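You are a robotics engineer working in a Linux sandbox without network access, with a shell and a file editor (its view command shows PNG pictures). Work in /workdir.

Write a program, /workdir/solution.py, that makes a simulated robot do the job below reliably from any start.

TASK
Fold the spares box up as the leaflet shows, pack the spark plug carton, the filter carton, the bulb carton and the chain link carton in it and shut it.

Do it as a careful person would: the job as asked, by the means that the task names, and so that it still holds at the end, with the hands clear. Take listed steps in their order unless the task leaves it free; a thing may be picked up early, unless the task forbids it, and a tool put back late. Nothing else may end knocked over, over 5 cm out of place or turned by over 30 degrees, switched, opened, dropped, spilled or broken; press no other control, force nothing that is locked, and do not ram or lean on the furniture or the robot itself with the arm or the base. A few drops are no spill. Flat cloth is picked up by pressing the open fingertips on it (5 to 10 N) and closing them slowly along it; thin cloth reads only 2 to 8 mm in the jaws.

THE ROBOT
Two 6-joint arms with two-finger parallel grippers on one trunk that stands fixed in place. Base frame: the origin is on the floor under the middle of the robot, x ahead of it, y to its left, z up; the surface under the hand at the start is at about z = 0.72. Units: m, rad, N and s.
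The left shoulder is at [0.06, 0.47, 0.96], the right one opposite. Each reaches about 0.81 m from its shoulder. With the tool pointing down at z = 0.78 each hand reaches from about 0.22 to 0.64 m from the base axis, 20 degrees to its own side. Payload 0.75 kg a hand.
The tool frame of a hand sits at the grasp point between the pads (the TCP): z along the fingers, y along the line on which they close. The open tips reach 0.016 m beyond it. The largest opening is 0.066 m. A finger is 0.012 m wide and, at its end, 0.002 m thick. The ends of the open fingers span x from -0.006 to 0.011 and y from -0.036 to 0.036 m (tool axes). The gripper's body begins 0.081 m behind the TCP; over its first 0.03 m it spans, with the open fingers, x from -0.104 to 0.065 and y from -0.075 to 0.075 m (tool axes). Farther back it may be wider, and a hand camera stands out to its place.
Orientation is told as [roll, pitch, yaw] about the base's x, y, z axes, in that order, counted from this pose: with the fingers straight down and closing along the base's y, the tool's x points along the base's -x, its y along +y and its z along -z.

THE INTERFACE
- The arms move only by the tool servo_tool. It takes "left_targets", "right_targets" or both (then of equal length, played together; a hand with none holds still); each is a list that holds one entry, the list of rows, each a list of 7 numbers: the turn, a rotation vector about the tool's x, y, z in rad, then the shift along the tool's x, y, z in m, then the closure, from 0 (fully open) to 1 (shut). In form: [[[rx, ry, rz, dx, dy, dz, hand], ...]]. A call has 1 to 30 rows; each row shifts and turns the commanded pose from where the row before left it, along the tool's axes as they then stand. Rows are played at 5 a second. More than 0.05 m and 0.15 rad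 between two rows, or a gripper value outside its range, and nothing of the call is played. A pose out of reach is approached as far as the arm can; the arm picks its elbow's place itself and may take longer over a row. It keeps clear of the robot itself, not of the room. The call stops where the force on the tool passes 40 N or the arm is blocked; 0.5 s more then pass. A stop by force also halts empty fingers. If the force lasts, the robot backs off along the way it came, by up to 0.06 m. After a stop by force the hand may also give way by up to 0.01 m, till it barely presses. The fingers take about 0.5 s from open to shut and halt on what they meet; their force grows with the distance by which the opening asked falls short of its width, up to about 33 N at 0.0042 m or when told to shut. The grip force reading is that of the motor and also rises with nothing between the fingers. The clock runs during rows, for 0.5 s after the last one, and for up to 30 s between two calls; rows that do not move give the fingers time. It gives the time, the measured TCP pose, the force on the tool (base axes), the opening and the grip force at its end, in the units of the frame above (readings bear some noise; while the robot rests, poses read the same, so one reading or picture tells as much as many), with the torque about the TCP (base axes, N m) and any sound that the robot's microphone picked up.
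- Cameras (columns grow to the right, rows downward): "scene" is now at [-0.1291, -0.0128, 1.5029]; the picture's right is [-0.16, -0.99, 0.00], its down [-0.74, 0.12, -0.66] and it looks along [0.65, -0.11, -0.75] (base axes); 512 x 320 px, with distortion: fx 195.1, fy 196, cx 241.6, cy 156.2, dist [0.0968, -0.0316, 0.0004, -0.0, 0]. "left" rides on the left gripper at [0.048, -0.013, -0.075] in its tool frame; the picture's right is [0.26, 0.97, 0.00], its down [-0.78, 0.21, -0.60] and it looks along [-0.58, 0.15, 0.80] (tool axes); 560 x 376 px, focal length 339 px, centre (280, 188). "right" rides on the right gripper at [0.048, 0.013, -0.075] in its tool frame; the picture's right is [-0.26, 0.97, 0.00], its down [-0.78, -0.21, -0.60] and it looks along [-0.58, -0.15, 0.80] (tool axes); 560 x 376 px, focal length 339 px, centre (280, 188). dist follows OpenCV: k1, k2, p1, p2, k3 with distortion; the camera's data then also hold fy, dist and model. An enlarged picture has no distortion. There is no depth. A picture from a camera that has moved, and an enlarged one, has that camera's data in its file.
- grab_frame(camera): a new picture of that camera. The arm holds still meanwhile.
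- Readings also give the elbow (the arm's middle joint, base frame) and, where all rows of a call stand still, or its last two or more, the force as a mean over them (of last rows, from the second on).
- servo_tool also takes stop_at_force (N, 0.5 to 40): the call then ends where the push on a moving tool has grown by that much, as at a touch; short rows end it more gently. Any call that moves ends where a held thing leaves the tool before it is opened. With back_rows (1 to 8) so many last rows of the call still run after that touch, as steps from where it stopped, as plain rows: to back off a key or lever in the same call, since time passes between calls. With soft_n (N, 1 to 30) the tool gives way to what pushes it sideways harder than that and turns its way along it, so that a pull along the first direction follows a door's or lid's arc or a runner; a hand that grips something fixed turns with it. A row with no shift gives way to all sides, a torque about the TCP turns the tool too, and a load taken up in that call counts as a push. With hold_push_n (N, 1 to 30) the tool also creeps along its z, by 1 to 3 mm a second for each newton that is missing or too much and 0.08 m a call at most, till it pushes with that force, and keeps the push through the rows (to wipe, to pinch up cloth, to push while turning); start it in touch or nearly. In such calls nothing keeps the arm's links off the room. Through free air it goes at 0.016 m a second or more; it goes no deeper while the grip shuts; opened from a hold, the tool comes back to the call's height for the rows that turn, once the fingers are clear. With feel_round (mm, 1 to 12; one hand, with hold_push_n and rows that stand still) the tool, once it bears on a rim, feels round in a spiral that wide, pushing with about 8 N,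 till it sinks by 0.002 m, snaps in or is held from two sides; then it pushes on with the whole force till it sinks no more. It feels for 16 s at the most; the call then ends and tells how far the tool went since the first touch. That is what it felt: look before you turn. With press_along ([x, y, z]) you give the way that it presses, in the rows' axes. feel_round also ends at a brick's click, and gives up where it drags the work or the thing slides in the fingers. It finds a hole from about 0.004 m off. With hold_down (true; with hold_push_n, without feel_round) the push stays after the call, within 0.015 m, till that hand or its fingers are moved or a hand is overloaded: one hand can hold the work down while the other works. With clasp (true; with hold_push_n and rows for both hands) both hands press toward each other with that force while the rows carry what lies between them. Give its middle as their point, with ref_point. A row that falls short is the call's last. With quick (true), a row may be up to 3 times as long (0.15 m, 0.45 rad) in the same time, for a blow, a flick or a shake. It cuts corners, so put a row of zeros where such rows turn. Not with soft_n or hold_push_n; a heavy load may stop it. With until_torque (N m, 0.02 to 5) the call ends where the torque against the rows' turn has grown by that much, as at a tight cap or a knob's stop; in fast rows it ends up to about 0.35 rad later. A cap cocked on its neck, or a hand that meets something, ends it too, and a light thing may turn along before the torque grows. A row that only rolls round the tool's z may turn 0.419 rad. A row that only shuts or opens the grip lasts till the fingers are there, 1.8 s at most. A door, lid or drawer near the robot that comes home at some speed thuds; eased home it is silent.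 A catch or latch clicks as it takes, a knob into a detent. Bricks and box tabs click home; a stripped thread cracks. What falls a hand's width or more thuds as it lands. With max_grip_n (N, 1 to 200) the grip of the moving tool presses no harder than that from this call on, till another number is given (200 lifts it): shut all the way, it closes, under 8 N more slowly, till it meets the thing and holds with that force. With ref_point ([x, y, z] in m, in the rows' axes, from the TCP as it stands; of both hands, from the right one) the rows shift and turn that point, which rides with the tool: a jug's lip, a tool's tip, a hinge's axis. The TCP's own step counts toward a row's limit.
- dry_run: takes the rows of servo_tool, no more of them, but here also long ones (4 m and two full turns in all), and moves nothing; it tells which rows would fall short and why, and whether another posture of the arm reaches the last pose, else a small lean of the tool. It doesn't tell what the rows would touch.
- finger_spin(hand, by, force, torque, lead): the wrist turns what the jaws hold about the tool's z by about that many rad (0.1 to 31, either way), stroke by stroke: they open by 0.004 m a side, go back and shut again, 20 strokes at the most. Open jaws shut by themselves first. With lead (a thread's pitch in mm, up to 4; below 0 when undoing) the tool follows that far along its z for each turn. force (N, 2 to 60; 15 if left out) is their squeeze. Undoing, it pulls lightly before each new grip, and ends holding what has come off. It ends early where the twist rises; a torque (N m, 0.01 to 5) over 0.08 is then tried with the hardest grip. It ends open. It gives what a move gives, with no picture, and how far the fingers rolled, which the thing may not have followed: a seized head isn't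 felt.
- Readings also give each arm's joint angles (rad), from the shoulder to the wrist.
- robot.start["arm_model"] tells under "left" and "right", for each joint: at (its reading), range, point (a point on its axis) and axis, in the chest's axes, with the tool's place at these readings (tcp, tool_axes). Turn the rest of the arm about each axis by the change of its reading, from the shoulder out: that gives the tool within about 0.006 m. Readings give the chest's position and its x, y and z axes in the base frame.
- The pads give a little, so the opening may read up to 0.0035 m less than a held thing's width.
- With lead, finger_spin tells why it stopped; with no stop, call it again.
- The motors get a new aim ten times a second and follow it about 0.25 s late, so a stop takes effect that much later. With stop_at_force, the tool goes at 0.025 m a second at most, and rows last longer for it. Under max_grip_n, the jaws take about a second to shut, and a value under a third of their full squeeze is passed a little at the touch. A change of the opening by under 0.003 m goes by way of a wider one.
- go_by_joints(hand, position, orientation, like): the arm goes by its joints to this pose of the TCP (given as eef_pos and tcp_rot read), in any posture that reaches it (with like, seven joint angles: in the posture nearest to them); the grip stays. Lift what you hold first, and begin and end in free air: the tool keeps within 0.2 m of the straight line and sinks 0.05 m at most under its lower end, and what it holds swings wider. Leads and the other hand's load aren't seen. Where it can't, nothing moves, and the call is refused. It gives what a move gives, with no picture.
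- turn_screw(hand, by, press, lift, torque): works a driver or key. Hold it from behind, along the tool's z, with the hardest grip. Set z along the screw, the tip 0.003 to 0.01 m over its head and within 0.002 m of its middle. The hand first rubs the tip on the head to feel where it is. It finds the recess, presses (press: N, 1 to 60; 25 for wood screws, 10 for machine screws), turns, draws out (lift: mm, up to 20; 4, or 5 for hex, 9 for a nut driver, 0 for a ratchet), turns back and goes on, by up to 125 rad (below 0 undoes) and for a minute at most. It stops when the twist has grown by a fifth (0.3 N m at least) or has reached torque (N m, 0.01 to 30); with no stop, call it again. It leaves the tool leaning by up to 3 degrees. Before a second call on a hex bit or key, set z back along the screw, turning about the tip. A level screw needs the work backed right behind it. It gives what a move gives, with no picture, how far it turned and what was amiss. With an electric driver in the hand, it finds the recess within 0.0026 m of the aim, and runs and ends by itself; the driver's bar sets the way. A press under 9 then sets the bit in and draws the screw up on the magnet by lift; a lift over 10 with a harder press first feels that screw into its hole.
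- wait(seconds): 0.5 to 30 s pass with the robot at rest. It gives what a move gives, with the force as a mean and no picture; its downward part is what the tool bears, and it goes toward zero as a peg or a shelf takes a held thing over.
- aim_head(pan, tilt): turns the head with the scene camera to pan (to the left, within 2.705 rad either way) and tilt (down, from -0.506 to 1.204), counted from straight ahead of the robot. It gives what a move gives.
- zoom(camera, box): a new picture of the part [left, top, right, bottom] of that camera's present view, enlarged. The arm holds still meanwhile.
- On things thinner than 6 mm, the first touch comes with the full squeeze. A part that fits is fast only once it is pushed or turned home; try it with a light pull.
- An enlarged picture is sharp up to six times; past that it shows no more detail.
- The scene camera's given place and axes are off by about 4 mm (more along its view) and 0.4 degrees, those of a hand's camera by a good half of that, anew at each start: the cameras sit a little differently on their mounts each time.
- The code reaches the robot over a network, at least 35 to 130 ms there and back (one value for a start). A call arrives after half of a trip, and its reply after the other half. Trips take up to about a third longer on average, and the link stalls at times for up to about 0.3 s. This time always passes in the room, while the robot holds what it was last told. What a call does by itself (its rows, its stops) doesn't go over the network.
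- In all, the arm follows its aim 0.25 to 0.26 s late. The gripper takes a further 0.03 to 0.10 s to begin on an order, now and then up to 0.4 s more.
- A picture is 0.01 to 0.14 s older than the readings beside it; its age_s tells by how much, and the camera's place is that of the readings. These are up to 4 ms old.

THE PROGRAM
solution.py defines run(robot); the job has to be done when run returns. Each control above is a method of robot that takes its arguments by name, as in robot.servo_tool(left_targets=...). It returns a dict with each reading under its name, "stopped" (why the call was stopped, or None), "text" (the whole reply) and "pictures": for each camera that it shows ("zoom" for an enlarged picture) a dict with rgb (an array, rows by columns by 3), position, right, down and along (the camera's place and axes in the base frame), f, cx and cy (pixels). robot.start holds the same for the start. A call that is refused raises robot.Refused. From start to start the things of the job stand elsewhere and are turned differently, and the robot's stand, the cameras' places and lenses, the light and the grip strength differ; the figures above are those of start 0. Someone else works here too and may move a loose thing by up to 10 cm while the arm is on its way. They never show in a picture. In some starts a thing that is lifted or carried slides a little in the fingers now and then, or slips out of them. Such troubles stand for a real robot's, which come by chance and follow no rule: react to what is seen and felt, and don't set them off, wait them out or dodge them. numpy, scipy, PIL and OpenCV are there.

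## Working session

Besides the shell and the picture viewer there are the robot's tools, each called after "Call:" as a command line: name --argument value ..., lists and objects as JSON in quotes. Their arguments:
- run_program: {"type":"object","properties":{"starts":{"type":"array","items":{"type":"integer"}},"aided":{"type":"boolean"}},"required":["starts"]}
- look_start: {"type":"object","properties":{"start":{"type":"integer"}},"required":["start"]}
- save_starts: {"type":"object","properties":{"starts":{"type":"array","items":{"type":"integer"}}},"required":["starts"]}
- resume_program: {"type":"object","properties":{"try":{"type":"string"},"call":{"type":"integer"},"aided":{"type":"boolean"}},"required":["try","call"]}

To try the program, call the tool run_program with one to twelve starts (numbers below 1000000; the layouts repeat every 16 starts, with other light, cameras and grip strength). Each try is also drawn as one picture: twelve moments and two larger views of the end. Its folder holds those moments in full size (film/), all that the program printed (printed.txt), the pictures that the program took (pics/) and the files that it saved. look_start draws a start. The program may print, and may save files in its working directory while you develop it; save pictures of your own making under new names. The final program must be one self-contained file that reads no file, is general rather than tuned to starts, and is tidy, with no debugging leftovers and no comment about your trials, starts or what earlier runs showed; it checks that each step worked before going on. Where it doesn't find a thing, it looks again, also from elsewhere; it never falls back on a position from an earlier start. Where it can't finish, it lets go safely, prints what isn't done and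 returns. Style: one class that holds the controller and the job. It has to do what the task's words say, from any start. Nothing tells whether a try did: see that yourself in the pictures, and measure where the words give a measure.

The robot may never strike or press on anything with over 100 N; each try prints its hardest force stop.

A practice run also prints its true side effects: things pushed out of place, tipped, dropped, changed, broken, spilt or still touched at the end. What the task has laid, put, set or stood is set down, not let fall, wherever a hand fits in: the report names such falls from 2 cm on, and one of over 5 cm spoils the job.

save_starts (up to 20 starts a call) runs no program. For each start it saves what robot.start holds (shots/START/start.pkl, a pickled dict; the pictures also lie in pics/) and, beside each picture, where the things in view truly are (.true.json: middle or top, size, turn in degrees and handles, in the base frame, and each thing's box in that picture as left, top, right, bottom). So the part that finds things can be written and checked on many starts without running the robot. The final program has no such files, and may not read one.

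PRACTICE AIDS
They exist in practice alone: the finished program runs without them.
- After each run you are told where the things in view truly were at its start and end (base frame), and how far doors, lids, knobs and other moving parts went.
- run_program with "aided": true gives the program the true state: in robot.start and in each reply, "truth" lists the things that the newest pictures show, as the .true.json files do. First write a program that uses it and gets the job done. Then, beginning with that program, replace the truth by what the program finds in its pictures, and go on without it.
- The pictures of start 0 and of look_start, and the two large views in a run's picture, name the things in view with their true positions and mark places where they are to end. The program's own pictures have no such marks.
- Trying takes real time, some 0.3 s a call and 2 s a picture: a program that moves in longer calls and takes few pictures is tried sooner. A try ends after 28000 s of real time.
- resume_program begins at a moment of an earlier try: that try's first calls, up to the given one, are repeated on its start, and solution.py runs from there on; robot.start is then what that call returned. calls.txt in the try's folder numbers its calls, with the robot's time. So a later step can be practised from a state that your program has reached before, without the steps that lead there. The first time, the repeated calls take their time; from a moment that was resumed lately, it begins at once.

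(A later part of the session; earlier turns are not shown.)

```bash
cd /workdir && cat src/a_geom.py src/b_motion.py
```

```text
"""Fold the spares box, pack the four cartons in it and shut it.

Lengths are in mm, forces in N. Joint angles are in rad, all other angles in degrees.
The box frame lies on the bench under the middle of the box's floor: y runs toward the lid.
"""
import re
import time
from collections import Counter, namedtuple
from contextlib import suppress
from functools import partial
from itertools import product

import cv2
import numpy as np
from scipy.ndimage import gaussian_filter
from scipy.spatial import cKDTree
from scipy.spatial.transform import Rotation

P = dict(floor=0.05, noise=8, base=0.3, iso=1.0, pre=0.7, coarse=3.0, fine=1.0, pull=0.1, area=0.025)
ARMS = ('left', 'right')
BENCH_Z = 720.0
BENCH = np.array([1030.0, 400])
LEAFLET = np.array([420.0, 193, 265])
CARD = 2.8
CARD_COLOUR = np.array([1, 0.83, 0.59])
OPEN = 66.0
ONE_CARD, DOUBLE_WALL = (1, 10), (6, 13)  # what the jaws read when they hold these
GOOD_FIT = 400  # about so many marks on the box's edges must match for a look to count
SETTING = 10  # seconds for which a crease is held

# For each carton: its size, its range of hues, and its place in the box.
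CARTONS = {'filter': ((60, 32, 22), (203, 235), (-46, 2)),
           'spark plug': ((85, 24, 22), (36, 70), (49, 8)),
           'bulb': ((45, 28, 20), (-10, 14), (3, 33)),
           'chain link': ((40, 30, 18), (95, 148), (3, -17))}

SHOULDER = {'left': np.array([60.0, 470, 960]), 'right': np.array([60.0, -470, 960])}
UPPER_ARM, UPPER_ARM_SKEW, FOREARM, HAND = 305.85, 0.19595, 300.0, 199.7
HOME = {'left': np.array([330.0, 400, 1000]), 'right': np.array([330.0, -580, 1020])}
TIP = np.array([2.5, 0, 16])
SIGHT = {'left': np.array([-0.46, 0.13, 0.88]), 'right': np.array([-0.46, -0.13, 0.88])}
LIMITS = np.array([[-3.05, -1.81, 0.25, -3.05, -1.83, -3.05], [3.05, 1.22, 3.1, 3.05, 2.19, 3.05]])
EASY = np.array([[-3.0, -1.8, 0.45, -2.2, 0.27, -3.0], [3.0, 1.2, 2.9, 2.2, 2.1, 3.0]])
DEAD_BAND = np.array([3.1, 10.6, 6.8, 1.0, 2.0, 5.9]) / 1000
STIFFNESS = np.array([70, 440, 380, 60, 60, 20]) * 1000.0

BODY = np.array([[(-300, -1, 785), (165, 600, 833)], [(-100, 390, 800), (140, 550, 1010)]])

Goal = namedtuple('Goal', 'pose opening wrench', defaults=(OPEN, np.zeros(6)))
Stroke = namedtuple('Stroke', 'goals speed rest hold width arm retreat', defaults=(100, 0, 0, None, 'right', None))
View = namedtuple('View', 'camera rgb f centre joints place')
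Carton = namedtuple('Carton', 'frame size')
Task = namedtuple('Task', 'name ways outcome focus rests lifts_lid', defaults=([], False))
Panel = namedtuple('Panel', 'parent hinge outward outline')


def sin(degrees):
    return np.sin(np.radians(degrees))


def cos(degrees):
    return np.cos(np.radians(degrees))


def bearing(v):
    return np.degrees(np.arctan2(v[1], v[0]))


def unit(v):
    v = np.asarray(v, float)
    return v / np.linalg.norm(v, axis=-1, keepdims=True)


def turn(vector):
    """Rotation matrix of a rotation vector in rad."""
    return cv2.Rodrigues(np.asarray(vector, float))[0]


def turn_y(angle):
    return turn([0, angle, 0])


def turn_z(angle):
    return turn([0, 0, angle])


def about(axis, degrees):
    return turn(unit(axis) * np.radians(degrees))


def pose(position, axes):
    result = np.eye(4)
    result[:3, :3], result[:3, 3] = axes, position
    return result


def carry(frames, points):
    """Points carried by a frame, or by each of a row of frames."""
    origins = frames[:3, 3] if frames.ndim == 2 else frames[:, None, :3, 3]
    return np.asarray(points, float) @ np.swapaxes(frames[..., :3, :3], -1, -2) + origins


def seen_from(frame, points):
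    return (points - frame[:3, 3]) @ frame[:3, :3]


def standing(places):
    """The frames of things that stand on the bench at x, y, yaw."""
    places = np.asarray(places, float)
    frames = np.zeros(places.shape[:-1] + (4, 4)) + pose([0, 0, BENCH_Z], np.eye(3))
    frames[..., 0, 0] = frames[..., 1, 1] = cos(places[..., 2])
    frames[..., 0, 1], frames[..., 1, 0] = -sin(places[..., 2]), sin(places[..., 2])
    frames[..., :2, 3] = places[..., :2]
    return frames


def grid(*ranges):
    return np.stack(np.meshgrid(*ranges, indexing='ij'), -1).reshape(-1, len(ranges)).astype(float)


def corners(size):
    return size * grid([-0.5, 0.5], [-0.5, 0.5], [0, 1])


def shifted(x, y, z):
    return pose([x, y, z], np.eye(3))


def search(score, guess, spans, count, rounds=3):
    """The best values within `spans` of a guess and their score, by ever finer grids."""
    spans = np.array(spans, float)
    for _ in range(rounds):
        trials = guess + spans * grid(*[np.linspace(-1, 1, 2 * n + 1) for n in np.broadcast_to(count, len(spans))])
        scores = np.concatenate([score(part) for part in np.array_split(trials, 1 + len(trials) // 2000)])
        guess, spans, count = trials[scores.argmax()], spans * 1.3 / count, 4
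    return guess, scores.max()


def step_between(a, b):
    """Rotation vector and shift, in the axes of pose a, that lead to pose b."""
    step = np.linalg.inv(a) @ b
    return Rotation.from_matrix(step[:3, :3]).as_rotvec(), step[:3, 3]


def hand_axes(closing, toward=0.0, lean=0.0):
    """Axes of a hand whose y has the bearing `closing`, then leant toward a bearing."""
    upright = about([0, 0, 1], closing - 90) @ np.diag([-1.0, 1, -1])
    return about([-sin(toward), cos(toward), 0], lean) @ upright


def arm_chain(arm, q):
    """A point on and the axis of each joint, and the pose of the point between the fingertips."""
    waist = turn_z(q[0])
    elbow = SHOULDER[arm] + (waist @ turn_y(q[1] + UPPER_ARM_SKEW))[:, 2] * UPPER_ARM
    forearm = waist @ turn_y(q[1] + q[2]) @ turn_z(q[3])
    wrist = elbow + forearm[:, 2] * FOREARM
    hand = forearm @ turn_y(q[4]) @ turn_z(q[5])
    points = np.array([SHOULDER[arm], SHOULDER[arm], elbow, wrist, wrist, wrist])
    axes = np.array([waist[:, 2], waist[:, 1], waist[:, 1], forearm[:, 2], forearm[:, 1], hand[:, 2]])
    return points, axes, pose(wrist + hand @ (TIP + [0, 0, HAND]), hand)


def tip_pose(arm, q):
    return arm_chain(arm, q)[2]


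def tcp_pose(arm, q):
    return tip_pose(arm, q) @ pose(-TIP, np.eye(3))


def jacobian(arm, q):
    points, axes, tip = arm_chain(arm, q)
    return np.vstack([np.cross(axes, tip[:3, 3] - points).T, axes.T])


def sag(arm, q):
    """How far the arm's own weight pulls each joint from its command."""
    points, axes, tip = arm_chain(arm, q)
    hand = tip[:3, :3] @ [-17, 0, 100]
    forearm = hand + 2.26 * (points[3] - points[2])
    levers = np.array([hand, forearm + 2.81 * (points[2] - points[1]), forearm, hand, hand, hand])
    return (axes * np.cross(levers, [0, 0, -1])).sum(1) * [0, 1.6, 1.6, 16, 5.9, 0] / 1e5


def solve_arm(arm, tips):
    """Joint angles for fingertip poses. Out of reach, the elbow comes out beyond its limit."""
    axes = tips[..., :3, :3]
    wrist = tips[..., :3, 3] - axes @ (TIP + [0, 0, HAND]) - SHOULDER[arm]
    bend = np.arccos(np.clip(((wrist ** 2).sum(-1) - UPPER_ARM ** 2 - FOREARM ** 2) / (2 * UPPER_ARM * FOREARM), -1, 1))
    waist = np.arctan2(wrist[..., 1], wrist[..., 0])
    pitch = (np.arctan2(np.hypot(wrist[..., 0], wrist[..., 1]), wrist[..., 2]) + bend
             - np.arctan2(FOREARM * np.sin(bend), UPPER_ARM + FOREARM * np.cos(bend)))
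    cos_waist, sin_waist, cos_pitch, sin_pitch = (f(a)[..., None] for a in (waist, pitch) for f in (np.cos, np.sin))
    out = cos_waist * axes[..., 0, :] + sin_waist * axes[..., 1, :]
    x = cos_pitch * out - sin_pitch * axes[..., 2, :]
    y = cos_waist * axes[..., 1, :] - sin_waist * axes[..., 0, :]
    z = sin_pitch * out + cos_pitch * axes[..., 2, :]
    return np.stack([waist, pitch - bend - UPPER_ARM_SKEW, bend + UPPER_ARM_SKEW, np.arctan2(y[..., 2], x[..., 2]),
                     np.arccos(np.clip(z[..., 2], -1, 1)), np.arctan2(z[..., 1], -z[..., 0])], -1)


def hand_points():
    """Points on the hand's surface, from between the fingertips, and how each moves with the opening."""
    def taper(first, last, count):
        return [(x, y, z) for z, x0, x1, y0, y1 in np.linspace(first, last, count)
                for x in np.linspace(x0, x1, 2 + int((x1 - x0) / 30)) for y in np.linspace(y0, y1, 2 + int((y1 - y0) / 30))]

    finger = np.array(taper((0, -5, 5, 0, 2), (-53, -24, 16, 0, 24), 7) + taper((-68, -29, 24, 0, 26), (-89, -26, 22, 0, 26), 2))
    body = (taper((-89, -24, 18, -75, 75), (-119, -24, 18, -75, 75), 3) + taper((-88, 20, 62, -25, 25), (-115, 20, 62, -25, 25), 2)
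            + taper((-113, -114, -30, -25, 25), (-152, -110, -30, -25, 25), 3)
            + taper((-135, -30, 25, -32, 32), (-230, -24, 25, -30, 30), 5))
    points = np.vstack([finger, finger * [1, -1, 1], body])
    return points, np.outer(np.repeat([0.5, -0.5, 0], [len(finger), len(finger), len(body)]), [0, 1, 0])


HAND_POINTS, HAND_SPREAD = hand_points()


def hand_cloud(goal):
    return carry(goal.pose, HAND_POINTS + goal.opening * HAND_SPREAD)


def block_gap(points, low, high):
    """Distance of points from a block; below zero inside it."""
    beyond = np.maximum(low - points, points - high)
    return np.linalg.norm(np.maximum(beyond, 0), axis=-1) + np.minimum(beyond.max(-1), 0)


def body_gap(points):
    """Least distance of points from the robot's plate and shoulders."""
    mirrored = np.stack([points[..., 0], np.abs(points[..., 1]), points[..., 2]], -1)
    return np.min([block_gap(mirrored, low, high).min(-1) for low, high in BODY], 0)


def box_panels():
    """The blank's panels; each outline begins and ends on the panel's hinge."""
    def across(half):
        return half + [(-x, y) for x, y in reversed(half)]

    slot = [(29.5, -67.4), (29.5, -63.4), (65.5, -63.4), (65.5, -67.4)]
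    table = {
        'floor': (None, (0, 1), across([(86.6, -71.6), (86.6, 71.6)])),
        'front': ('floor', (0, -1), across([(87.6, -71.6), (87.6, -119.6)])),
        'rim': ('front', (0, -1), across([(83.6, -119.6), (83.6, -126.5)])),
        'inner': ('rim', (0, -1), across([(83.7, -126.5), (80.7, -172.7), (64, -172.7), (63.5, -175.7),
                                          (31.5, -175.7), (31, -172.7)])),
        'back': ('floor', (0, 1), across([(86.5, 71.6), (86.5, 119.6)])),
        'lid': ('back', (0, 1), across([(82.3, 119.6), (82.3, 252.5)])),
        'tuck': ('lid', (0, 1), across([(76.7, 252.5), (65.7, 291.2)]))}
    for s in (1, -1):
        halves = {
            'side': ('floor', (s, 0), [(86.6, -68.4), (134.2, -68.4), (134.2, 68.4), (86.6, 68.4)]),
            'front ear': (('side', s), (0, -1), [(89.3, -68.4), (89.3, -128.6), (122.3, -128.6),
                                                 (132.3, -109), (132.3, -68.4)]),
            'back ear': (('side', s), (0, 1), [(89.3, 68.4), (89.3, 123), (122.2, 123), (132.3, 103.2),
                                               (132.3, 68.4)]),
            'wing': ('lid', (s, 0), [(82.3, 125), (91, 127), (98.7, 132.4), (107.3, 142.5), (121.7, 168.3),
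                                     (121.7, 229.9), (82.3, 244.7)])}
        for name, (parent, outward, outline) in halves.items():
            table[name, s] = (parent, outward, [(s * x, y) for x, y in outline])
    panels = {}
    for name, (parent, outward, outline) in table.items():
        outline = np.array([(x, y, CARD / 2) for x, y in outline])
        panels[name] = Panel(parent, outline[0], np.array([*outward, 0.0]), outline)
    return panels, [np.array([(s * x, y, CARD / 2) for x, y in slot]) for s in (1, -1)]


PANELS, SLOTS = box_panels()
NAMES = list(PANELS)
EARS = {'front ear': -1, 'back ear': 1}
FLOOR_RESTS = [(x, y, 0) for x in (-60, 60) for y in (-55, 55)]
LID_RESTS = [(-70, 240, 0), (70, 240, 0)]
OVER_LID = [(s * x, y, 90) for x, y in ((122, 168), (122, 230), (66, 291)) for s in (1, -1)]

# Layout of the estimate: the box's x, y and yaw, its hinges, the joints' offsets, the cameras' mounts.
PLACE = slice(0, 3)
HINGE = {name: 2 + k for k, name in enumerate(NAMES) if k}
OFFSETS = {'left': slice(17, 23), 'right': slice(23, 29)}
MOUNT = {'left': slice(29, 35), 'right': slice(35, 41), 'scene': slice(41, 47)}
ESTIMATE_SIZE = 47

# The folds that are measured, and which of them are sought together. The narrow rim goes with the inner wall.
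FOLDS = {name: np.eye(ESTIMATE_SIZE)[index] for name, index in HINGE.items()}
FOLDS['inner'] = (FOLDS.pop('rim') + FOLDS['inner']) / 2
FOLD_GROUPS = [('front', 'inner'), ('back', 'lid')] + [(name,) for name in list(FOLDS)[4:]]
SHUT_FRONT = {'front': 90, 'rim': 80, 'inner': 100, **{(name, s): 89 for name in ('side', 'front ear') for s in (1, -1)}}


def folded(estimate, angles):
    result = estimate.copy()
    result[[HINGE[name] for name in angles]] = list(angles.values())
    return result


def box_frame(estimate):
    return standing(estimate[PLACE])


def hinged(name, angle):
    """The frame that folds a panel about its hinge."""
    panel = PANELS[name]
    fold = about([panel.outward[1], -panel.outward[0], 0], angle)
    return pose(panel.hinge - fold @ panel.hinge, fold)


def crease(name, along=0.0):
    """A frame on a panel's hinge in the flat blank, with x pointing outward."""
    panel = PANELS[name]
    across = np.abs(panel.outward)
    return pose(panel.hinge * across + across[[1, 0, 2]] * along + [0, 0, CARD / 2],
                about([0, 0, 1], bearing(panel.outward)))


def panel_frames(estimate):
    """For each panel, the frame that carries it from the flat blank to where it is."""
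    frames = {'floor': box_frame(estimate)}
    for name, index in HINGE.items():
        frames[name] = frames[PANELS[name].parent] @ hinged(name, estimate[index])
    return np.array(list(frames.values()))


def within(outline, points):
    """Which points lie, seen along z, inside an outline."""
    a, b = outline[:, None, :2], np.roll(outline, 1, 0)[:, None, :2]
    x, y = points[:, 0], points[:, 1]
    spans = (a[..., 1] > y) != (b[..., 1] > y)
    share = (y - a[..., 1]) / np.where(spans, b[..., 1] - a[..., 1], 1)
    return (spans & (x < a[..., 0] + share * (b[..., 0] - a[..., 0]))).sum(0) % 2 == 1


def edge_marks():
    """Points along the panels' edges: owner, place, outward normal, and the panel beyond (-1: none)."""
    marks = []
    loops = [(k, panel.outline) for k, panel in enumerate(PANELS.values())] + [(0, slot) for slot in SLOTS]
    for number, (owner, outline) in enumerate(loops):
        hole = number >= len(PANELS)
        for a, b in zip(outline, np.roll(outline, 1, 0)):
            length = np.linalg.norm(b - a)
            normal = np.cross(unit(b - a), [0, 0, 1])
            if within(outline, np.array([(a + b) / 2 + 0.3 * normal]))[0] != hole:
                normal = -normal
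            for along in np.linspace(3, length - 3, int(length / 4.5)) if length > 9 else []:
                point = a + along * unit(b - a)
                beyond = [k for k, panel in enumerate(PANELS.values())
                          if not hole and within(panel.outline, np.array([point + 0.5 * normal]))[0]]
                marks.append((owner, point, normal, beyond[0] if beyond else -1))
    return [np.array(column) for column in zip(*marks)]


MARK_OWNER, MARK_POINT, MARK_NORMAL, MARK_BEYOND = edge_marks()


def touch(point, axes, opening, finger=0.0, press=0.0):
    """A goal with the jaws' middle (finger 0) or one fingertip (1, -1) at a point, pressing down."""
    lever, force = finger * opening / 2 * axes[:, 1], np.array([0, 0, -press])
    return Goal(pose(point - lever, axes), opening, np.r_[force, np.cross(lever, force)])


def astride(frame, point, lean, opening, finger=0.0, press=0.0):
    """A goal that closes across a crease, at (outward, up) from it, leaning inward; finger 1 is the outer one."""
    return touch(carry(frame, [point[0], 0, point[1]]), frame[:3, :3] @ hand_axes(0, 180, lean), opening, finger, press)


def arc(angle, radius, skin=0.0):
    """The point (outward, up) on a flap folded by an angle, `skin` toward its outer face."""
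    return np.array([radius * cos(angle) + skin * sin(angle), radius * sin(angle) - skin * cos(angle)])


def placed(frame, goals, flip=0):
    """Goals carried by a frame, with the hand turned half round if flipped."""
    half_turn = pose([0, 0, 0], turn_z(np.pi * flip))
    return [Goal(frame @ goal.pose @ half_turn, goal.opening, (goal.wrench.reshape(2, 3) @ frame[:3, :3].T).ravel())
            for goal in goals]


def by_arm(strokes):
    return {arm: [goal for stroke in strokes if stroke.arm == arm for goal in stroke.goals]
            for arm in ARMS if any(stroke.arm == arm for stroke in strokes)}


def sprung(angle):
    """Where a crease comes to rest after it has been held at an angle."""
    return 0.62 * angle - 4.3


def camera_pose(view, estimate):
    mount = estimate[MOUNT[view.camera]]
    error = pose(mount[3:], turn(mount[:3]))
    if view.camera == 'scene':
        return view.place @ error
    return tcp_pose(view.camera, view.joints[view.camera] + estimate[OFFSETS[view.camera]]) @ view.place @ error


def project(view, camera, points):
    local = (points - camera[:3, 3]) @ camera[:3, :3]
    return view.centre + view.f * local[..., :2] / np.maximum(local[..., 2:], 1.0)


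def sample(image, pixels):
    """Colours at a 2D array of pixel places; NaN outside the picture."""
    pixels = pixels.astype(np.float32)
    return cv2.remap(image, pixels[..., 0], pixels[..., 1], cv2.INTER_LINEAR,
                     borderMode=cv2.BORDER_CONSTANT, borderValue=(np.nan,) * 4)


def largest_patch(mask):
    count, labels, stats, _ = cv2.connectedComponentsWithStats(mask.astype(np.uint8))
    return labels == 1 + stats[1:, cv2.CC_STAT_AREA].argmax() if count > 1 else mask > 0


def on_panels(frames, owners, points):
    return np.einsum('nij,nj->ni', frames[owners, :3, :3], points) + frames[owners, :3, 3]


class Trouble(Exception):
    """A step could not be done."""


class BoxPacker:
    """Controls both arms and does the job."""

    def __init__(self, robot):
        self.robot = robot
        self.reply = robot.start
        self.scene = self.bench = self.leaflet = self.table_from = None
        self.cartons, self.balance = {}, {}
        self.clicks = 0
        self.tries = Counter()
        self.jolted = dict.fromkeys(ARMS, False)
        self.estimate = np.zeros(ESTIMATE_SIZE)
        self.trend = {arm: np.zeros(6) for arm in ARMS}
        self.sent, self.goal, self.aim = {}, {}, {}
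        for arm in ARMS:
            self.rebase(arm, OPEN)

    # ---- Arms ----

    def read_joints(self, arm):
        mirror = -1 if arm == 'left' else 1
        return np.array(self.reply[arm + '_joint angles'])[[0, 1, 3, 4, 5, 6]] * [mirror, 1, 1, mirror, 1, mirror]

    def read_tcp(self, arm):
        axes = Rotation.from_euler('xyz', self.reply[arm + '_tcp_rot']).as_matrix() @ hand_axes(90)
        return pose(1000 * np.array(self.reply[arm + '_eef_pos']), axes)

    def joints(self, arm):
        return self.read_joints(arm) + self.estimate[OFFSETS[arm]]

    def tip(self, arm):
        return tip_pose(arm, self.joints(arm))

    def opening(self, arm):
        return 1000 * self.reply[arm + '_opening']

    def rebase(self, arm, opening):
        """Go on from the measured pose, as the robot does after a stop."""
        self.sent[arm] = tcp_pose(arm, self.read_joints(arm) - sag(arm, self.joints(arm)))
        self.aim[arm] = self.joints(arm)
        self.goal[arm] = Goal(self.tip(arm), opening, np.zeros(6))

    def swing(self, arm, tip):
        """Go to a pose in free air by joints."""
        tcp = tip @ pose(-TIP, np.eye(3))
        angles = Rotation.from_matrix(tcp[:3, :3] @ hand_axes(90)).as_euler('xyz')
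        self.reply = self.robot.go_by_joints(hand=arm, position=(tcp[:3, 3] / 1000).tolist(),
                                             orientation=angles.tolist())
        self.rebase(arm, self.goal[arm].opening)
        self.sent[arm], self.jolted[arm] = tcp, False

    def spaced(self, arm, goals, speed):
        """The goal of each row on the way through some goals."""
        rows = []
        for a, b in zip((self.goal[arm], *goals), goals):
            rotation, shift = step_between(a.pose, b.pose)
            count = max(1, np.linalg.norm(shift) / (speed / 5), np.linalg.norm(rotation) / min(0.11, speed / 500),
                        abs(b.opening - a.opening) / 25, np.linalg.norm(b.wrench[:3] - a.wrench[:3]) / 6)
            rows += [Goal(a.pose @ pose(s * shift, turn(s * rotation)), a.opening + s * (b.opening - a.opening),
                          a.wrench + s * (b.wrench - a.wrench))
                     for s in np.linspace(0, 1, int(np.ceil(count - 1e-6)) + 1)[1:]]
        return rows

    def command(self, arm, goal, q):
        """The step to send for a goal, led by what friction, sag and the wanted push take from it."""
        give = jacobian(arm, q).T / STIFFNESS[:, None]
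        change = q - self.aim[arm] + 0.1 * give @ (goal.wrench - self.goal[arm].wrench)
        self.trend[arm] = np.clip(self.trend[arm] + change / 0.002, -1, 1)
        lead = DEAD_BAND * self.trend[arm] + give @ goal.wrench - sag(arm, q)
        before, self.sent[arm] = self.sent[arm], tcp_pose(arm, q - self.estimate[OFFSETS[arm]] + lead)
        self.goal[arm], self.aim[arm] = goal, q
        return step_between(before, self.sent[arm])

    def servo(self, arm, rows):
        self.reply = self.robot.servo_tool(**{arm + '_targets': [rows]})
        self.clicks += self.reply['text'].count('click')

    def go(self, arm, *goals, speed=150.0, rest=0):
        """Run an arm through some goals; False if they are out of reach, it is stopped, or it loses its hold."""
        goals = self.spaced(arm, goals, speed) + [goals[-1]] * rest
        q = solve_arm(arm, np.array([goal.pose for goal in goals]))
        low, high = np.minimum(LIMITS[0], self.aim[arm] - 0.02), np.maximum(LIMITS[1], self.aim[arm] + 0.02)
        if ((q < low) | (q > high) | (np.abs(np.diff([self.aim[arm], *q], axis=0)) > 1)).any():
            return False
        done = 0
        while done < len(goals):
            rows, numbers = [], []
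            while done < len(goals) and len(rows) < 27:
                rotation, shift = self.command(arm, goals[done], q[done])
                parts = 1 + int(max(np.linalg.norm(rotation) / 0.148, np.linalg.norm(shift) / 49))
                closure = np.clip(1 - goals[done].opening / OPEN, 0, 1)
                rows += [np.r_[rotation / parts, shift @ turn(rotation * n / parts) / (1000 * parts), closure].tolist()
                         for n in range(parts)]
                numbers += [done] * parts
                done += 1
            self.servo(arm, rows)
            if self.reply['stopped']:
                self.rebase(arm, self.goal[arm].opening)
                self.jolted[arm] = True
                row = re.search(r'row (\d+).*left the tool', self.reply['stopped'])
                if not row or self.opening(arm) < 1:
                    return False
                done = numbers[min(int(row.group(1)), len(rows)) - 1]  # a flap has only slid off an open finger
        return True

    def travel(self, arm, goal):
        """Go through free air with the joints turning evenly, arching over whatever is in the way."""
        first, last = self.aim[arm], solve_arm(arm, goal.pose)
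        other, = set(ARMS) - {arm}
        things = cKDTree(np.vstack([carry(box_frame(self.estimate), self.box_points()), hand_cloud(self.goal[other])]))

        def route(lift, pull):
            arch = np.array([0, -lift - pull, pull, 0, 0, 0])
            count = 2 + int((np.abs(last - first) / [0.07, 0.07, 0.1, 0.1, 0.1, 0.11]).max() + (2 * lift + pull) / 0.08)
            return [goal._replace(pose=tip_pose(arm, first + s * (last - first) + np.sin(np.pi * s) * arch))
                    for s in np.linspace(0, 1, count)[1:]]

        def air(goals):
            points = np.vstack([hand_cloud(step) for step in [self.goal[arm]] + goals])
            return min(45, things.query(points)[0].min(), self.clearance(points), body_gap(points) - 10,
                       points[:, 2].min() - BENCH_Z)

        routes = [route(lift, pull) for pull in (0, 0.3) for lift in (0, 0.12, 0.25, 0.4)]
        arrived = self.go(arm, *max(routes, key=lambda goals: air(goals) - 0.2 * len(goals)), speed=240)
        if arrived and self.jolted[arm]:
            with suppress(self.robot.Refused):
                self.swing(arm, goal.pose)
        return arrived

    def rise(self, arm, opening=None):
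        """Let go of whatever the hand holds and take it up and away."""
        now = self.goal[arm].pose
        loose = Goal(shifted(0, 0, 2) @ now, opening or min(OPEN, self.opening(arm) + 20))
        self.go(arm, loose, rest=2)
        return any(self.go(arm, loose._replace(pose=shifted(0, 0, up) @ now @ shifted(0, 0, -back)), speed=90)
                   for back, up in ((20, 90), (60, 50), (90, 0), (40, 0)))
```

```bash
cd /workdir && cat src/d_plan.py src/e_moves.py
```

```text
    # ---- Finding room ----

    def clearance(self, points, without=()):
        """Least distance of points from the leaflet and the cartons that lie about."""
        x, y, z = np.moveaxis(seen_from(self.leaflet, points), -1, 0)
        length, depth, height = LEAFLET * [0.5, 0.5, 1]
        gaps = [np.maximum(np.abs(x) - length, (np.abs(y) * height + (z - height) * depth) / np.hypot(depth, height))]
        for name, carton in self.cartons.items():
            if name not in without:
                gaps.append(block_gap(seen_from(carton.frame, points), carton.size * [-0.5, -0.5, -1],
                                      carton.size * [0.5, 0.5, 1]))
        return np.min(gaps, 0).min(-1)

    def footing(self, points):
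        """How far points lie, at the least, inside the edge of the bench and of the table beside it."""
        u, v, _ = np.moveaxis(seen_from(self.bench, points), -1, 0)
        bench = np.minimum(BENCH[0] / 2 - np.abs(u), BENCH[1] / 2 - np.abs(v))
        return np.maximum(bench, np.minimum(u - self.table_from, BENCH[1] / 2 - v)).min(-1)

    def ease(self, arm, goals, frames, without=()):
        """How much room an arm has left for goals carried by each frame, as they are and flipped."""
        result = []
        for flip in (0, 1):
            turned = placed(np.eye(4), goals, flip)
            q = solve_arm(arm, frames[:, None] @ np.array([goal.pose for goal in turned]))
            q[..., 5] = np.unwrap(q[..., 5])
            room = 100 * np.minimum(q - EASY[0], EASY[1] - q).min((1, 2))
            cloud = np.vstack([hand_cloud(goal) for goal in turned])
            cloud = cloud[np.unique(np.round(cloud / 16), axis=0, return_index=True)[1]] if len(frames) > 50 else cloud
            for part in np.array_split(np.flatnonzero(room > -10), 1 + (room > -10).sum() // 300):
                points = carry(frames[part], cloud)
                room[part] = np.min([room[part], body_gap(points) - 21, self.clearance(points, without) - 3], 0)
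            result.append(room)
        return np.stack(result, 1)

    def ease_of(self, strokes, places):
        """How much room there is for some strokes with the box at each of some places."""
        return np.min([self.ease(arm, goals, standing(places), self.inside()).max(1) for arm, goals in by_arm(strokes).items()], 0)

    def box_points(self):
        """Points along the edges of the box as it is folded now, in its own frame."""
        points = on_panels(panel_frames(self.estimate), MARK_OWNER[::5], MARK_POINT[::5])
        return seen_from(box_frame(self.estimate), points)

    def space(self, places):
        """How far the box would be from other things at each of some places."""
        points = carry(standing(places), self.box_points())
        return np.minimum(self.clearance(points, self.inside()), body_gap(points))

    def inside(self):
        """The names of the cartons that lie in the box."""
        return [name for name, carton in self.cartons.items()
                if (np.abs(seen_from(box_frame(self.estimate), carton.frame[:3, 3])[:2]) < (80, 62)).all()]

    def room_for(self, task, places):
        """How much room there is for the best way to do a task, with the box at each of some places."""
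        room = self.footing(carry(standing(places), FLOOR_RESTS + task.rests)) + 10
        if task.lifts_lid:
            room = np.minimum(room, body_gap(carry(standing(places), OVER_LID)) - 20)
        firm = room > 0
        if firm.any():
            room[firm] = np.minimum(room[firm], np.max([self.ease_of(way, places[firm]) for way in task.ways], 0))
        return room

    def stations(self, stages, turns):
        """Places for the box, best first, where as much as can be of the coming stages of tasks can be done."""
        here = self.estimate[PLACE]
        places = grid(np.arange(290, 620, 18), np.arange(-500, 0, 18), here[2] + turns)
        places = places[self.footing(carry(standing(places), FLOOR_RESTS)) > 0]
        places = places[self.space(places) > 18]
        done, room, open_to = np.zeros(len(places)), np.full(len(places), 22.0), np.arange(len(places))
        for stage in stages:
            rooms = np.array([self.room_for(task, places[open_to]) for task in stage])
            done[open_to] += (rooms > 7).sum(0)
            room[open_to] = np.minimum(room[open_to], np.where(rooms > 7, rooms, 99).min(0))
            open_to = open_to[(rooms > 7).all(0)]
        off_bench = np.abs(seen_from(self.bench, standing(places)[:, :3, 3])[:, 1]) - 120
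        merit = (12 * done + room - np.linalg.norm((places - here) / [50, 50, 25], axis=1)
                 - np.maximum(off_bench, 0) / 20 - np.maximum(340 - places[:, 0], 0) / 8)
        return places[done > 0][np.argsort(-merit[done > 0])]

    def holds(self):
        """The ways to take hold of the box as it is now: goals that come to it, the hold, and what the jaws read."""
        def by_wall(frame, angle, width):
            come = [astride(frame, arc(angle, 48) + (0, up), 0, 40) for up in (62, -6)] + [astride(frame, arc(angle, 22), 0, 40)]
            return come, astride(frame, (0, 19), 0, 0), width

        ways = [by_wall(crease(('side', side)), self.angle(('side', side)), ONE_CARD)
                for side in (1, -1) if self.angle(('side', side)) > 55]
        if self.front_is_shut():
            ways.append(by_wall(crease('front') @ pose([-3.5, 0, 0], np.eye(3)), 90, DOUBLE_WALL))
        for closing in () if ways else (0, 90):
            spot = partial(touch, axes=hand_axes(closing), opening=OPEN)
            ways.append(([spot(np.array([-30, -30, up])) for up in (110, 15, 2)], spot(np.array([-30, -30, 0]), press=10), None))
        return ways

    def haul(self, target):
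        """Strokes that take the box to a place without brushing anything; None if there are none."""
        here, frame = self.estimate[PLACE], box_frame(self.estimate)
        share = np.linspace(0, 1, 8 + int(abs(target[2] - here[2]) / 8))[:, None]
        for bow in (0, 70, 140):
            path = here + share * (target - here) - bow * np.sin(np.pi * share) * self.bench[:3, 0]
            space = self.space(path)
            if space.min() < min(space[0] - 2, 12):
                continue
            shifts, ways = np.linalg.inv(frame) @ standing(path), []
            for come, hold, width in self.holds():
                lifted = [placed(pose([0, 0, 2], np.eye(3)) @ shift, [hold])[0] for shift in shifts]
                ways.append([Stroke(come, 130), Stroke([hold], 50, rest=3, width=width), Stroke(lifted, 80, width=width),
                             Stroke(placed(shifts[-1], [hold, come[-1]] + come[::-1]), 130)])
            rooms = [self.ease_of(way, here[None])[0] for way in ways]
            if max(rooms) > 1:
                return ways[np.argmax(np.minimum(rooms, 25))]

    def outlooks(self, arm, point, distance, leans=(0,)):
        """Goals within easy reach from which a hand's camera sees a point between the open fingers."""
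        hands = [hand_axes(closing, toward, lean) for lean in leans for toward in range(0, 360, 60 if lean else 360)
                 for closing in range(0, 360, 20)]
        goals = [Goal(pose(point - distance * axes @ SIGHT[arm], axes)) for axes in hands]
        return [goal for goal in goals if self.ease(arm, [goal], np.eye(4)[None])[0, 0] > 15]

    # ---- Hand work on the box, as strokes in the box's frame ----

    @staticmethod
    def pry_side(side, tilt):
        """Pinch a flat back ear between its free edge and the slit beside it, and roll it up with its side."""
        at = partial(astride, crease(('side', side), 86))
        caught = -43 / 34
        return [Stroke([at((57, 110), -8, 60, 1), at((57, 14), -8, 60, 1)], 150),
                Stroke([at((57, -1.4), -8, 60, 1), at((57, -1.4), -8, 60, 1, 5), at((44, -1.4), -8, 60, 1, 5),
                        at((-14, 0.4), tilt, 60, -1, 10), at((-14, 0.4), tilt, 60, -1, 19)], 50),
                Stroke([at((2.4, 0.4), tilt + 2, 34, caught, 18)], 150, rest=3, width=(39.3, 52)),
                Stroke([at((2.4, 0.4), 20, 34, caught, 16), at((2.4, 1.4), 55, 34, caught, 10)], 50),
                Stroke([at((2.4, 2.4), 53, 60, -1), at((-2, 30), 45, OPEN, -1), at((-2, 100), 0, OPEN, -1)])]

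    @staticmethod
    def bend_flap(name, angle, top, back):
        """Grip a side, a wing or the tuck by its free edge and fold it to `top`, from where it springs back."""
        kind = name if name == 'tuck' else name[0]
        along, length = {'side': (0, 47.6), 'wing': (199, 39.4), 'tuck': (0, 38.7)}[kind]
        flat = partial(astride, crease(name, along))
        raised = partial(astride, hinged('back', back) @ crease(name, along))
        angle, grip = (0, 40) if angle < 15 else (angle, max(angle, 50))
        depth, rest = 21, sprung(top)

        def under(fold, opening, out=0, gap=0, up=0):
            return raised(arc(fold, length) + arc(grip, out - depth, CARD / 2 + gap) + (0, up), grip - 90, opening, 1)

        def holding(frame, fold, opening=0, out=0, press=0):
            return frame(arc(fold, length - depth + out), fold - 90, opening, 0, press)

        come = [under(angle, 38, 36, 8, 80), under(angle, 38, 36, 8), under(angle, 36, 12, 8), under(angle, 32, 2, 4)]
        shut = [under(fold, depth * np.tan(np.radians(grip - fold)) + slack) for fold, slack in ((angle, 8), ((angle + grip) / 2, 3))]
        leave = [holding(flat, fold) for fold in np.linspace(top, rest, 4)[1:]] + [
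            holding(raised, rest, opening, out) for opening, out in ((0, 0), (30, 0), (30, 0), (30, 75))]
        return [Stroke(come), Stroke(shut + [holding(raised, grip)], 45, rest=3, width=ONE_CARD),
                Stroke([holding(flat, fold, press=5) for fold in np.linspace(grip + 8, top, 7)], 60, hold=SETTING, width=ONE_CARD),
                Stroke(leave, 75)]

    @staticmethod
    def flatten_wing(side, back):
        """With one fingertip pinning the lid, lay a standing wing down with the other: it then rests leaning inward."""
        at = partial(astride, crease(('wing', side), 199))

        def pushing(fold, press):
            reach = arc(fold, 28, CARD / 2) - (-46, 2.2)
            return at((-46, 2), bearing(reach), np.linalg.norm(reach), -1, press)

        come = [at(point, 6, OPEN, -1) for point in ((-36, 120), (-36, 10 + 127 * sin(back)), (-46, 4 + 127 * sin(back)), (-46, 2))]
        return [Stroke(come), Stroke([at((-46, 1.4), 6, OPEN, -1, 22)] + [pushing(fold, 22) for fold in (100, 125, 150, 168)],
                                     60, rest=2, hold=SETTING),
                Stroke([pushing(140, 18), pushing(100, 14), at((-46, 1.4), 6, OPEN, -1, 10)] + come[::-1])]

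    @staticmethod
    def fold_ear(side, end):
        """With one fingertip pinning the floor, sweep an ear in with the other and pinch it there."""
        outward, inward, top = np.array([0.0, end, 0]), np.array([-side, 0.0, 0]), 146

        def along(fold):
            return sin(fold) * inward + cos(fold) * outward

        def at(fold, opening, height, press=0, tilt=4, lean=0):
            pin = [side * 86.6, end * 68.4, height] + 44 * along(top) - 1.5 * along(top - 90)
            slant = -tilt * along(fold - 90) - lean * along(fold)
            return touch(pin, hand_axes(bearing(along(fold - 90)), bearing(slant), np.linalg.norm(slant)), opening, -1, press)

        sweep = ((60, 66, 4, 20), (80, 60, 4, 14), (100, 48, 5, 8), (120, 34, 5, 0), (136, 20, 4, 0), (top + 3, 4, 2, 0))
        return [Stroke([at(44, OPEN, 110, lean=20), at(44, OPEN, 14, lean=20)], 150),
                Stroke([at(44, OPEN, 3.5, lean=20), at(44, OPEN, 3.5, 24, lean=20)], 50),
                Stroke([at(fold, opening, 2 + lean / 14, 24, tilt, lean) for fold, opening, tilt, lean in sweep],
                       80, rest=1, hold=SETTING),
                Stroke([at(top - 8, 24, 2, 14), at(top - 20, 46, 2, 14), at(top - 36, OPEN, 2, 12),
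                        at(top - 36, OPEN, 4), at(top - 36, OPEN, 110)])]

    @staticmethod
    def tip_tray(come, grip, width, wall, top, press):
        """Crease a wall by tipping the tray over it while it lies on the bench."""
        def tipped(angles, force):
            return [Goal(hinged(wall, -angle) @ grip.pose, 0, np.array([0, 0, -force, 0, 0, 0])) for angle in angles]

        angles = np.linspace(0, top, int(top / 10) + 2)
        return [Stroke(come, 150), Stroke([come[-1]._replace(opening=0)], rest=3, width=width),
                Stroke(tipped(angles, press), 80, hold=SETTING), Stroke(tipped(angles[::-1], press / 2), 80),
                Stroke(come[-1:] + come[::-1], 150)]

    def crease_front(self, side, wall, ear):
        hinge, along = np.array([side * (86.6 + 28 * cos(wall)), 68.4, 0]), np.array([-side * sin(ear), cos(ear), 0])
        come = [touch(hinge + 38 * along + [0, 0, height], hand_axes(bearing(along) + 90), 40) for height in (110, 23)]
        return self.tip_tray(come, touch(hinge + [-38 * side, 0, 23], hand_axes(-90 * side), 0), ONE_CARD, 'front', 90, 5)

    def crease_back(self, top, press):
        come = [astride(crease('front'), (-3.5, height), 0, 40) for height in (110, 22)]
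        return self.tip_tray(come, come[-1], DOUBLE_WALL, 'back', top, press)

    @staticmethod
    def roll_front(front, curl):
        """Roll the inner wall over the ears, hand it from one fingertip to the other and pinch it home."""
        at, now = partial(astride, crease('front')), (front, curl / 2, curl / 2)
        grip = np.clip(16 - curl / 5, 3, 14)

        def holding(folds, opening, radius=grip, shift=(0, 0), press=0):
            a, b, c = np.cumsum(folds)
            return at(arc(a, 48) + arc(b, 6.9) + arc(c, radius) + shift, min(c - 90, 66), opening, 0, press)

        steps = (((70, 5, 5), 3), ((87, 10, 10), 6), ((89, 14, 13), 14), ((90, 28, 20), 14)) if curl < 25 else [((80, 40, 8), 7)]
        roll = [holding(folds, 0, shift=(-press / 2, 0), press=press) for folds, press in (*steps, ((90, 56, 10), 14))]
        push = [at((-14 - grip, 52), lean, opening, 1, 12) for lean, opening in
                ((66, 26), (52, 60 - grip), (15, 60 - grip), (-25, 58 - grip))]
        swap = ([at((-14 - grip, 52), lean, 26 - grip, 1, 12) for lean in (-25, -25, 15)]
                + [at((-34, 42), lean, opening, -1, 9) for lean, opening in ((30, 30 - grip), (24, 64))])
        down = [at(point, lean, opening, -1, press) for point, lean, opening, press in
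                (((-29, 35), 12, 64, 9), ((-25, 24), 2, 64, 7), ((-25, 24), 2, 64, 7), ((-25, 22), 6, 37, 5),
                 ((-26, 4), 10, 35, 5), ((-26, 4), 10, 35, 5))]
        return [Stroke([holding(now, 44, 62, (0, 30)), holding(now, 44, 54), holding(now, 44)]),
                Stroke([holding(now, 0)], rest=3, width=ONE_CARD),
                Stroke(roll, 55), Stroke(push, 55), Stroke(swap, 55),
                Stroke(down + [at((-7, 7), 10, 0, 0, 3)], 55, rest=4, width=(6, 24)),
                Stroke([at((-6, 7), 0, 0), at((-5, 6), 12, 0, 0, 5), at((-5, 6), 12, 0, 0, 5)] * 3, 55, rest=2),
                Stroke([at((-6, 14), 0, 20), at((-20, 16), 0, OPEN), at((-20, 110), 0, OPEN)], 150)]

    @staticmethod
    def shut_lid(slope, tuck):
        """The right hand sweeps the lid up and backs the back wall; the left pinches the tuck in and presses."""
        front, back = partial(astride, crease('front')), partial(astride, crease('back'))

        def on_lid(lid, point, lean, *rest):
            return astride(hinged('back', 89.5) @ hinged('lid', lid) @ crease('tuck'), point, lean - 89 - lid, *rest)

        def pinching(lid, fold, lean, opening=None, clear=0):
            point = arc(fold, 26, CARD / 2)
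            return on_lid(lid, point + (clear, 0), lean, opening or (point[1] + CARD / 2) / sin(lean + 91 - lid), -1)

        def pressing(lid, lean, opening, press=0):
            return on_lid(lid, (-26, -CARD / 2), lean, opening, 1, press)

        def sweeping(radius, angle, up=0, lean=-55):
            return back(arc(angle, radius) + (0, up), lean, OPEN, -1)

        come = [sweeping(260, slope - 4), sweeping(165, slope - 7)]
        sweep = [sweeping(165, slope), sweeping(160, 60), sweeping(150, 80), sweeping(140, 96)]
        over = [sweeping(75, 120, 48, -52), sweeping(60, 137, 48, -48)]
        near = [pinching(lid, tuck, 22, 54, 6) for lid in (42, 53)]
        left = partial(Stroke, speed=60, rest=1, arm='left')
        return [left([front(point, -45, 0) for point in ((25, 110), (25, 25), (5, 25))], speed=100),
                Stroke(come), Stroke(sweep, 80),
                Stroke(over + [back((2, 31), -45, OPEN, 1)], 60, retreat=(come + sweep + over)[::-1]),
                left([front((30, 30), -45, 0), front((30, 150), -30, 0)] + near),
                left([pinching(55, 75, 22, 46, 2), pinching(56, 90, 22, 40), pinching(58, 113, 22)], retreat=near[::-1]),
                left([pinching(68, 113, 26), pinching(78, 109, 34)], retreat=near[::-1]),
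                left([pressing(79, 20, 44), pressing(79, 15, 60), pressing(89.5, 15, 60, 4)], hold=SETTING),
                Stroke([back((30, 60), -45, OPEN, 1), back((60, 150), -45, OPEN, 1)], 150),
                left([pressing(85, 15, 60), pressing(55, 15, 60)])]
```

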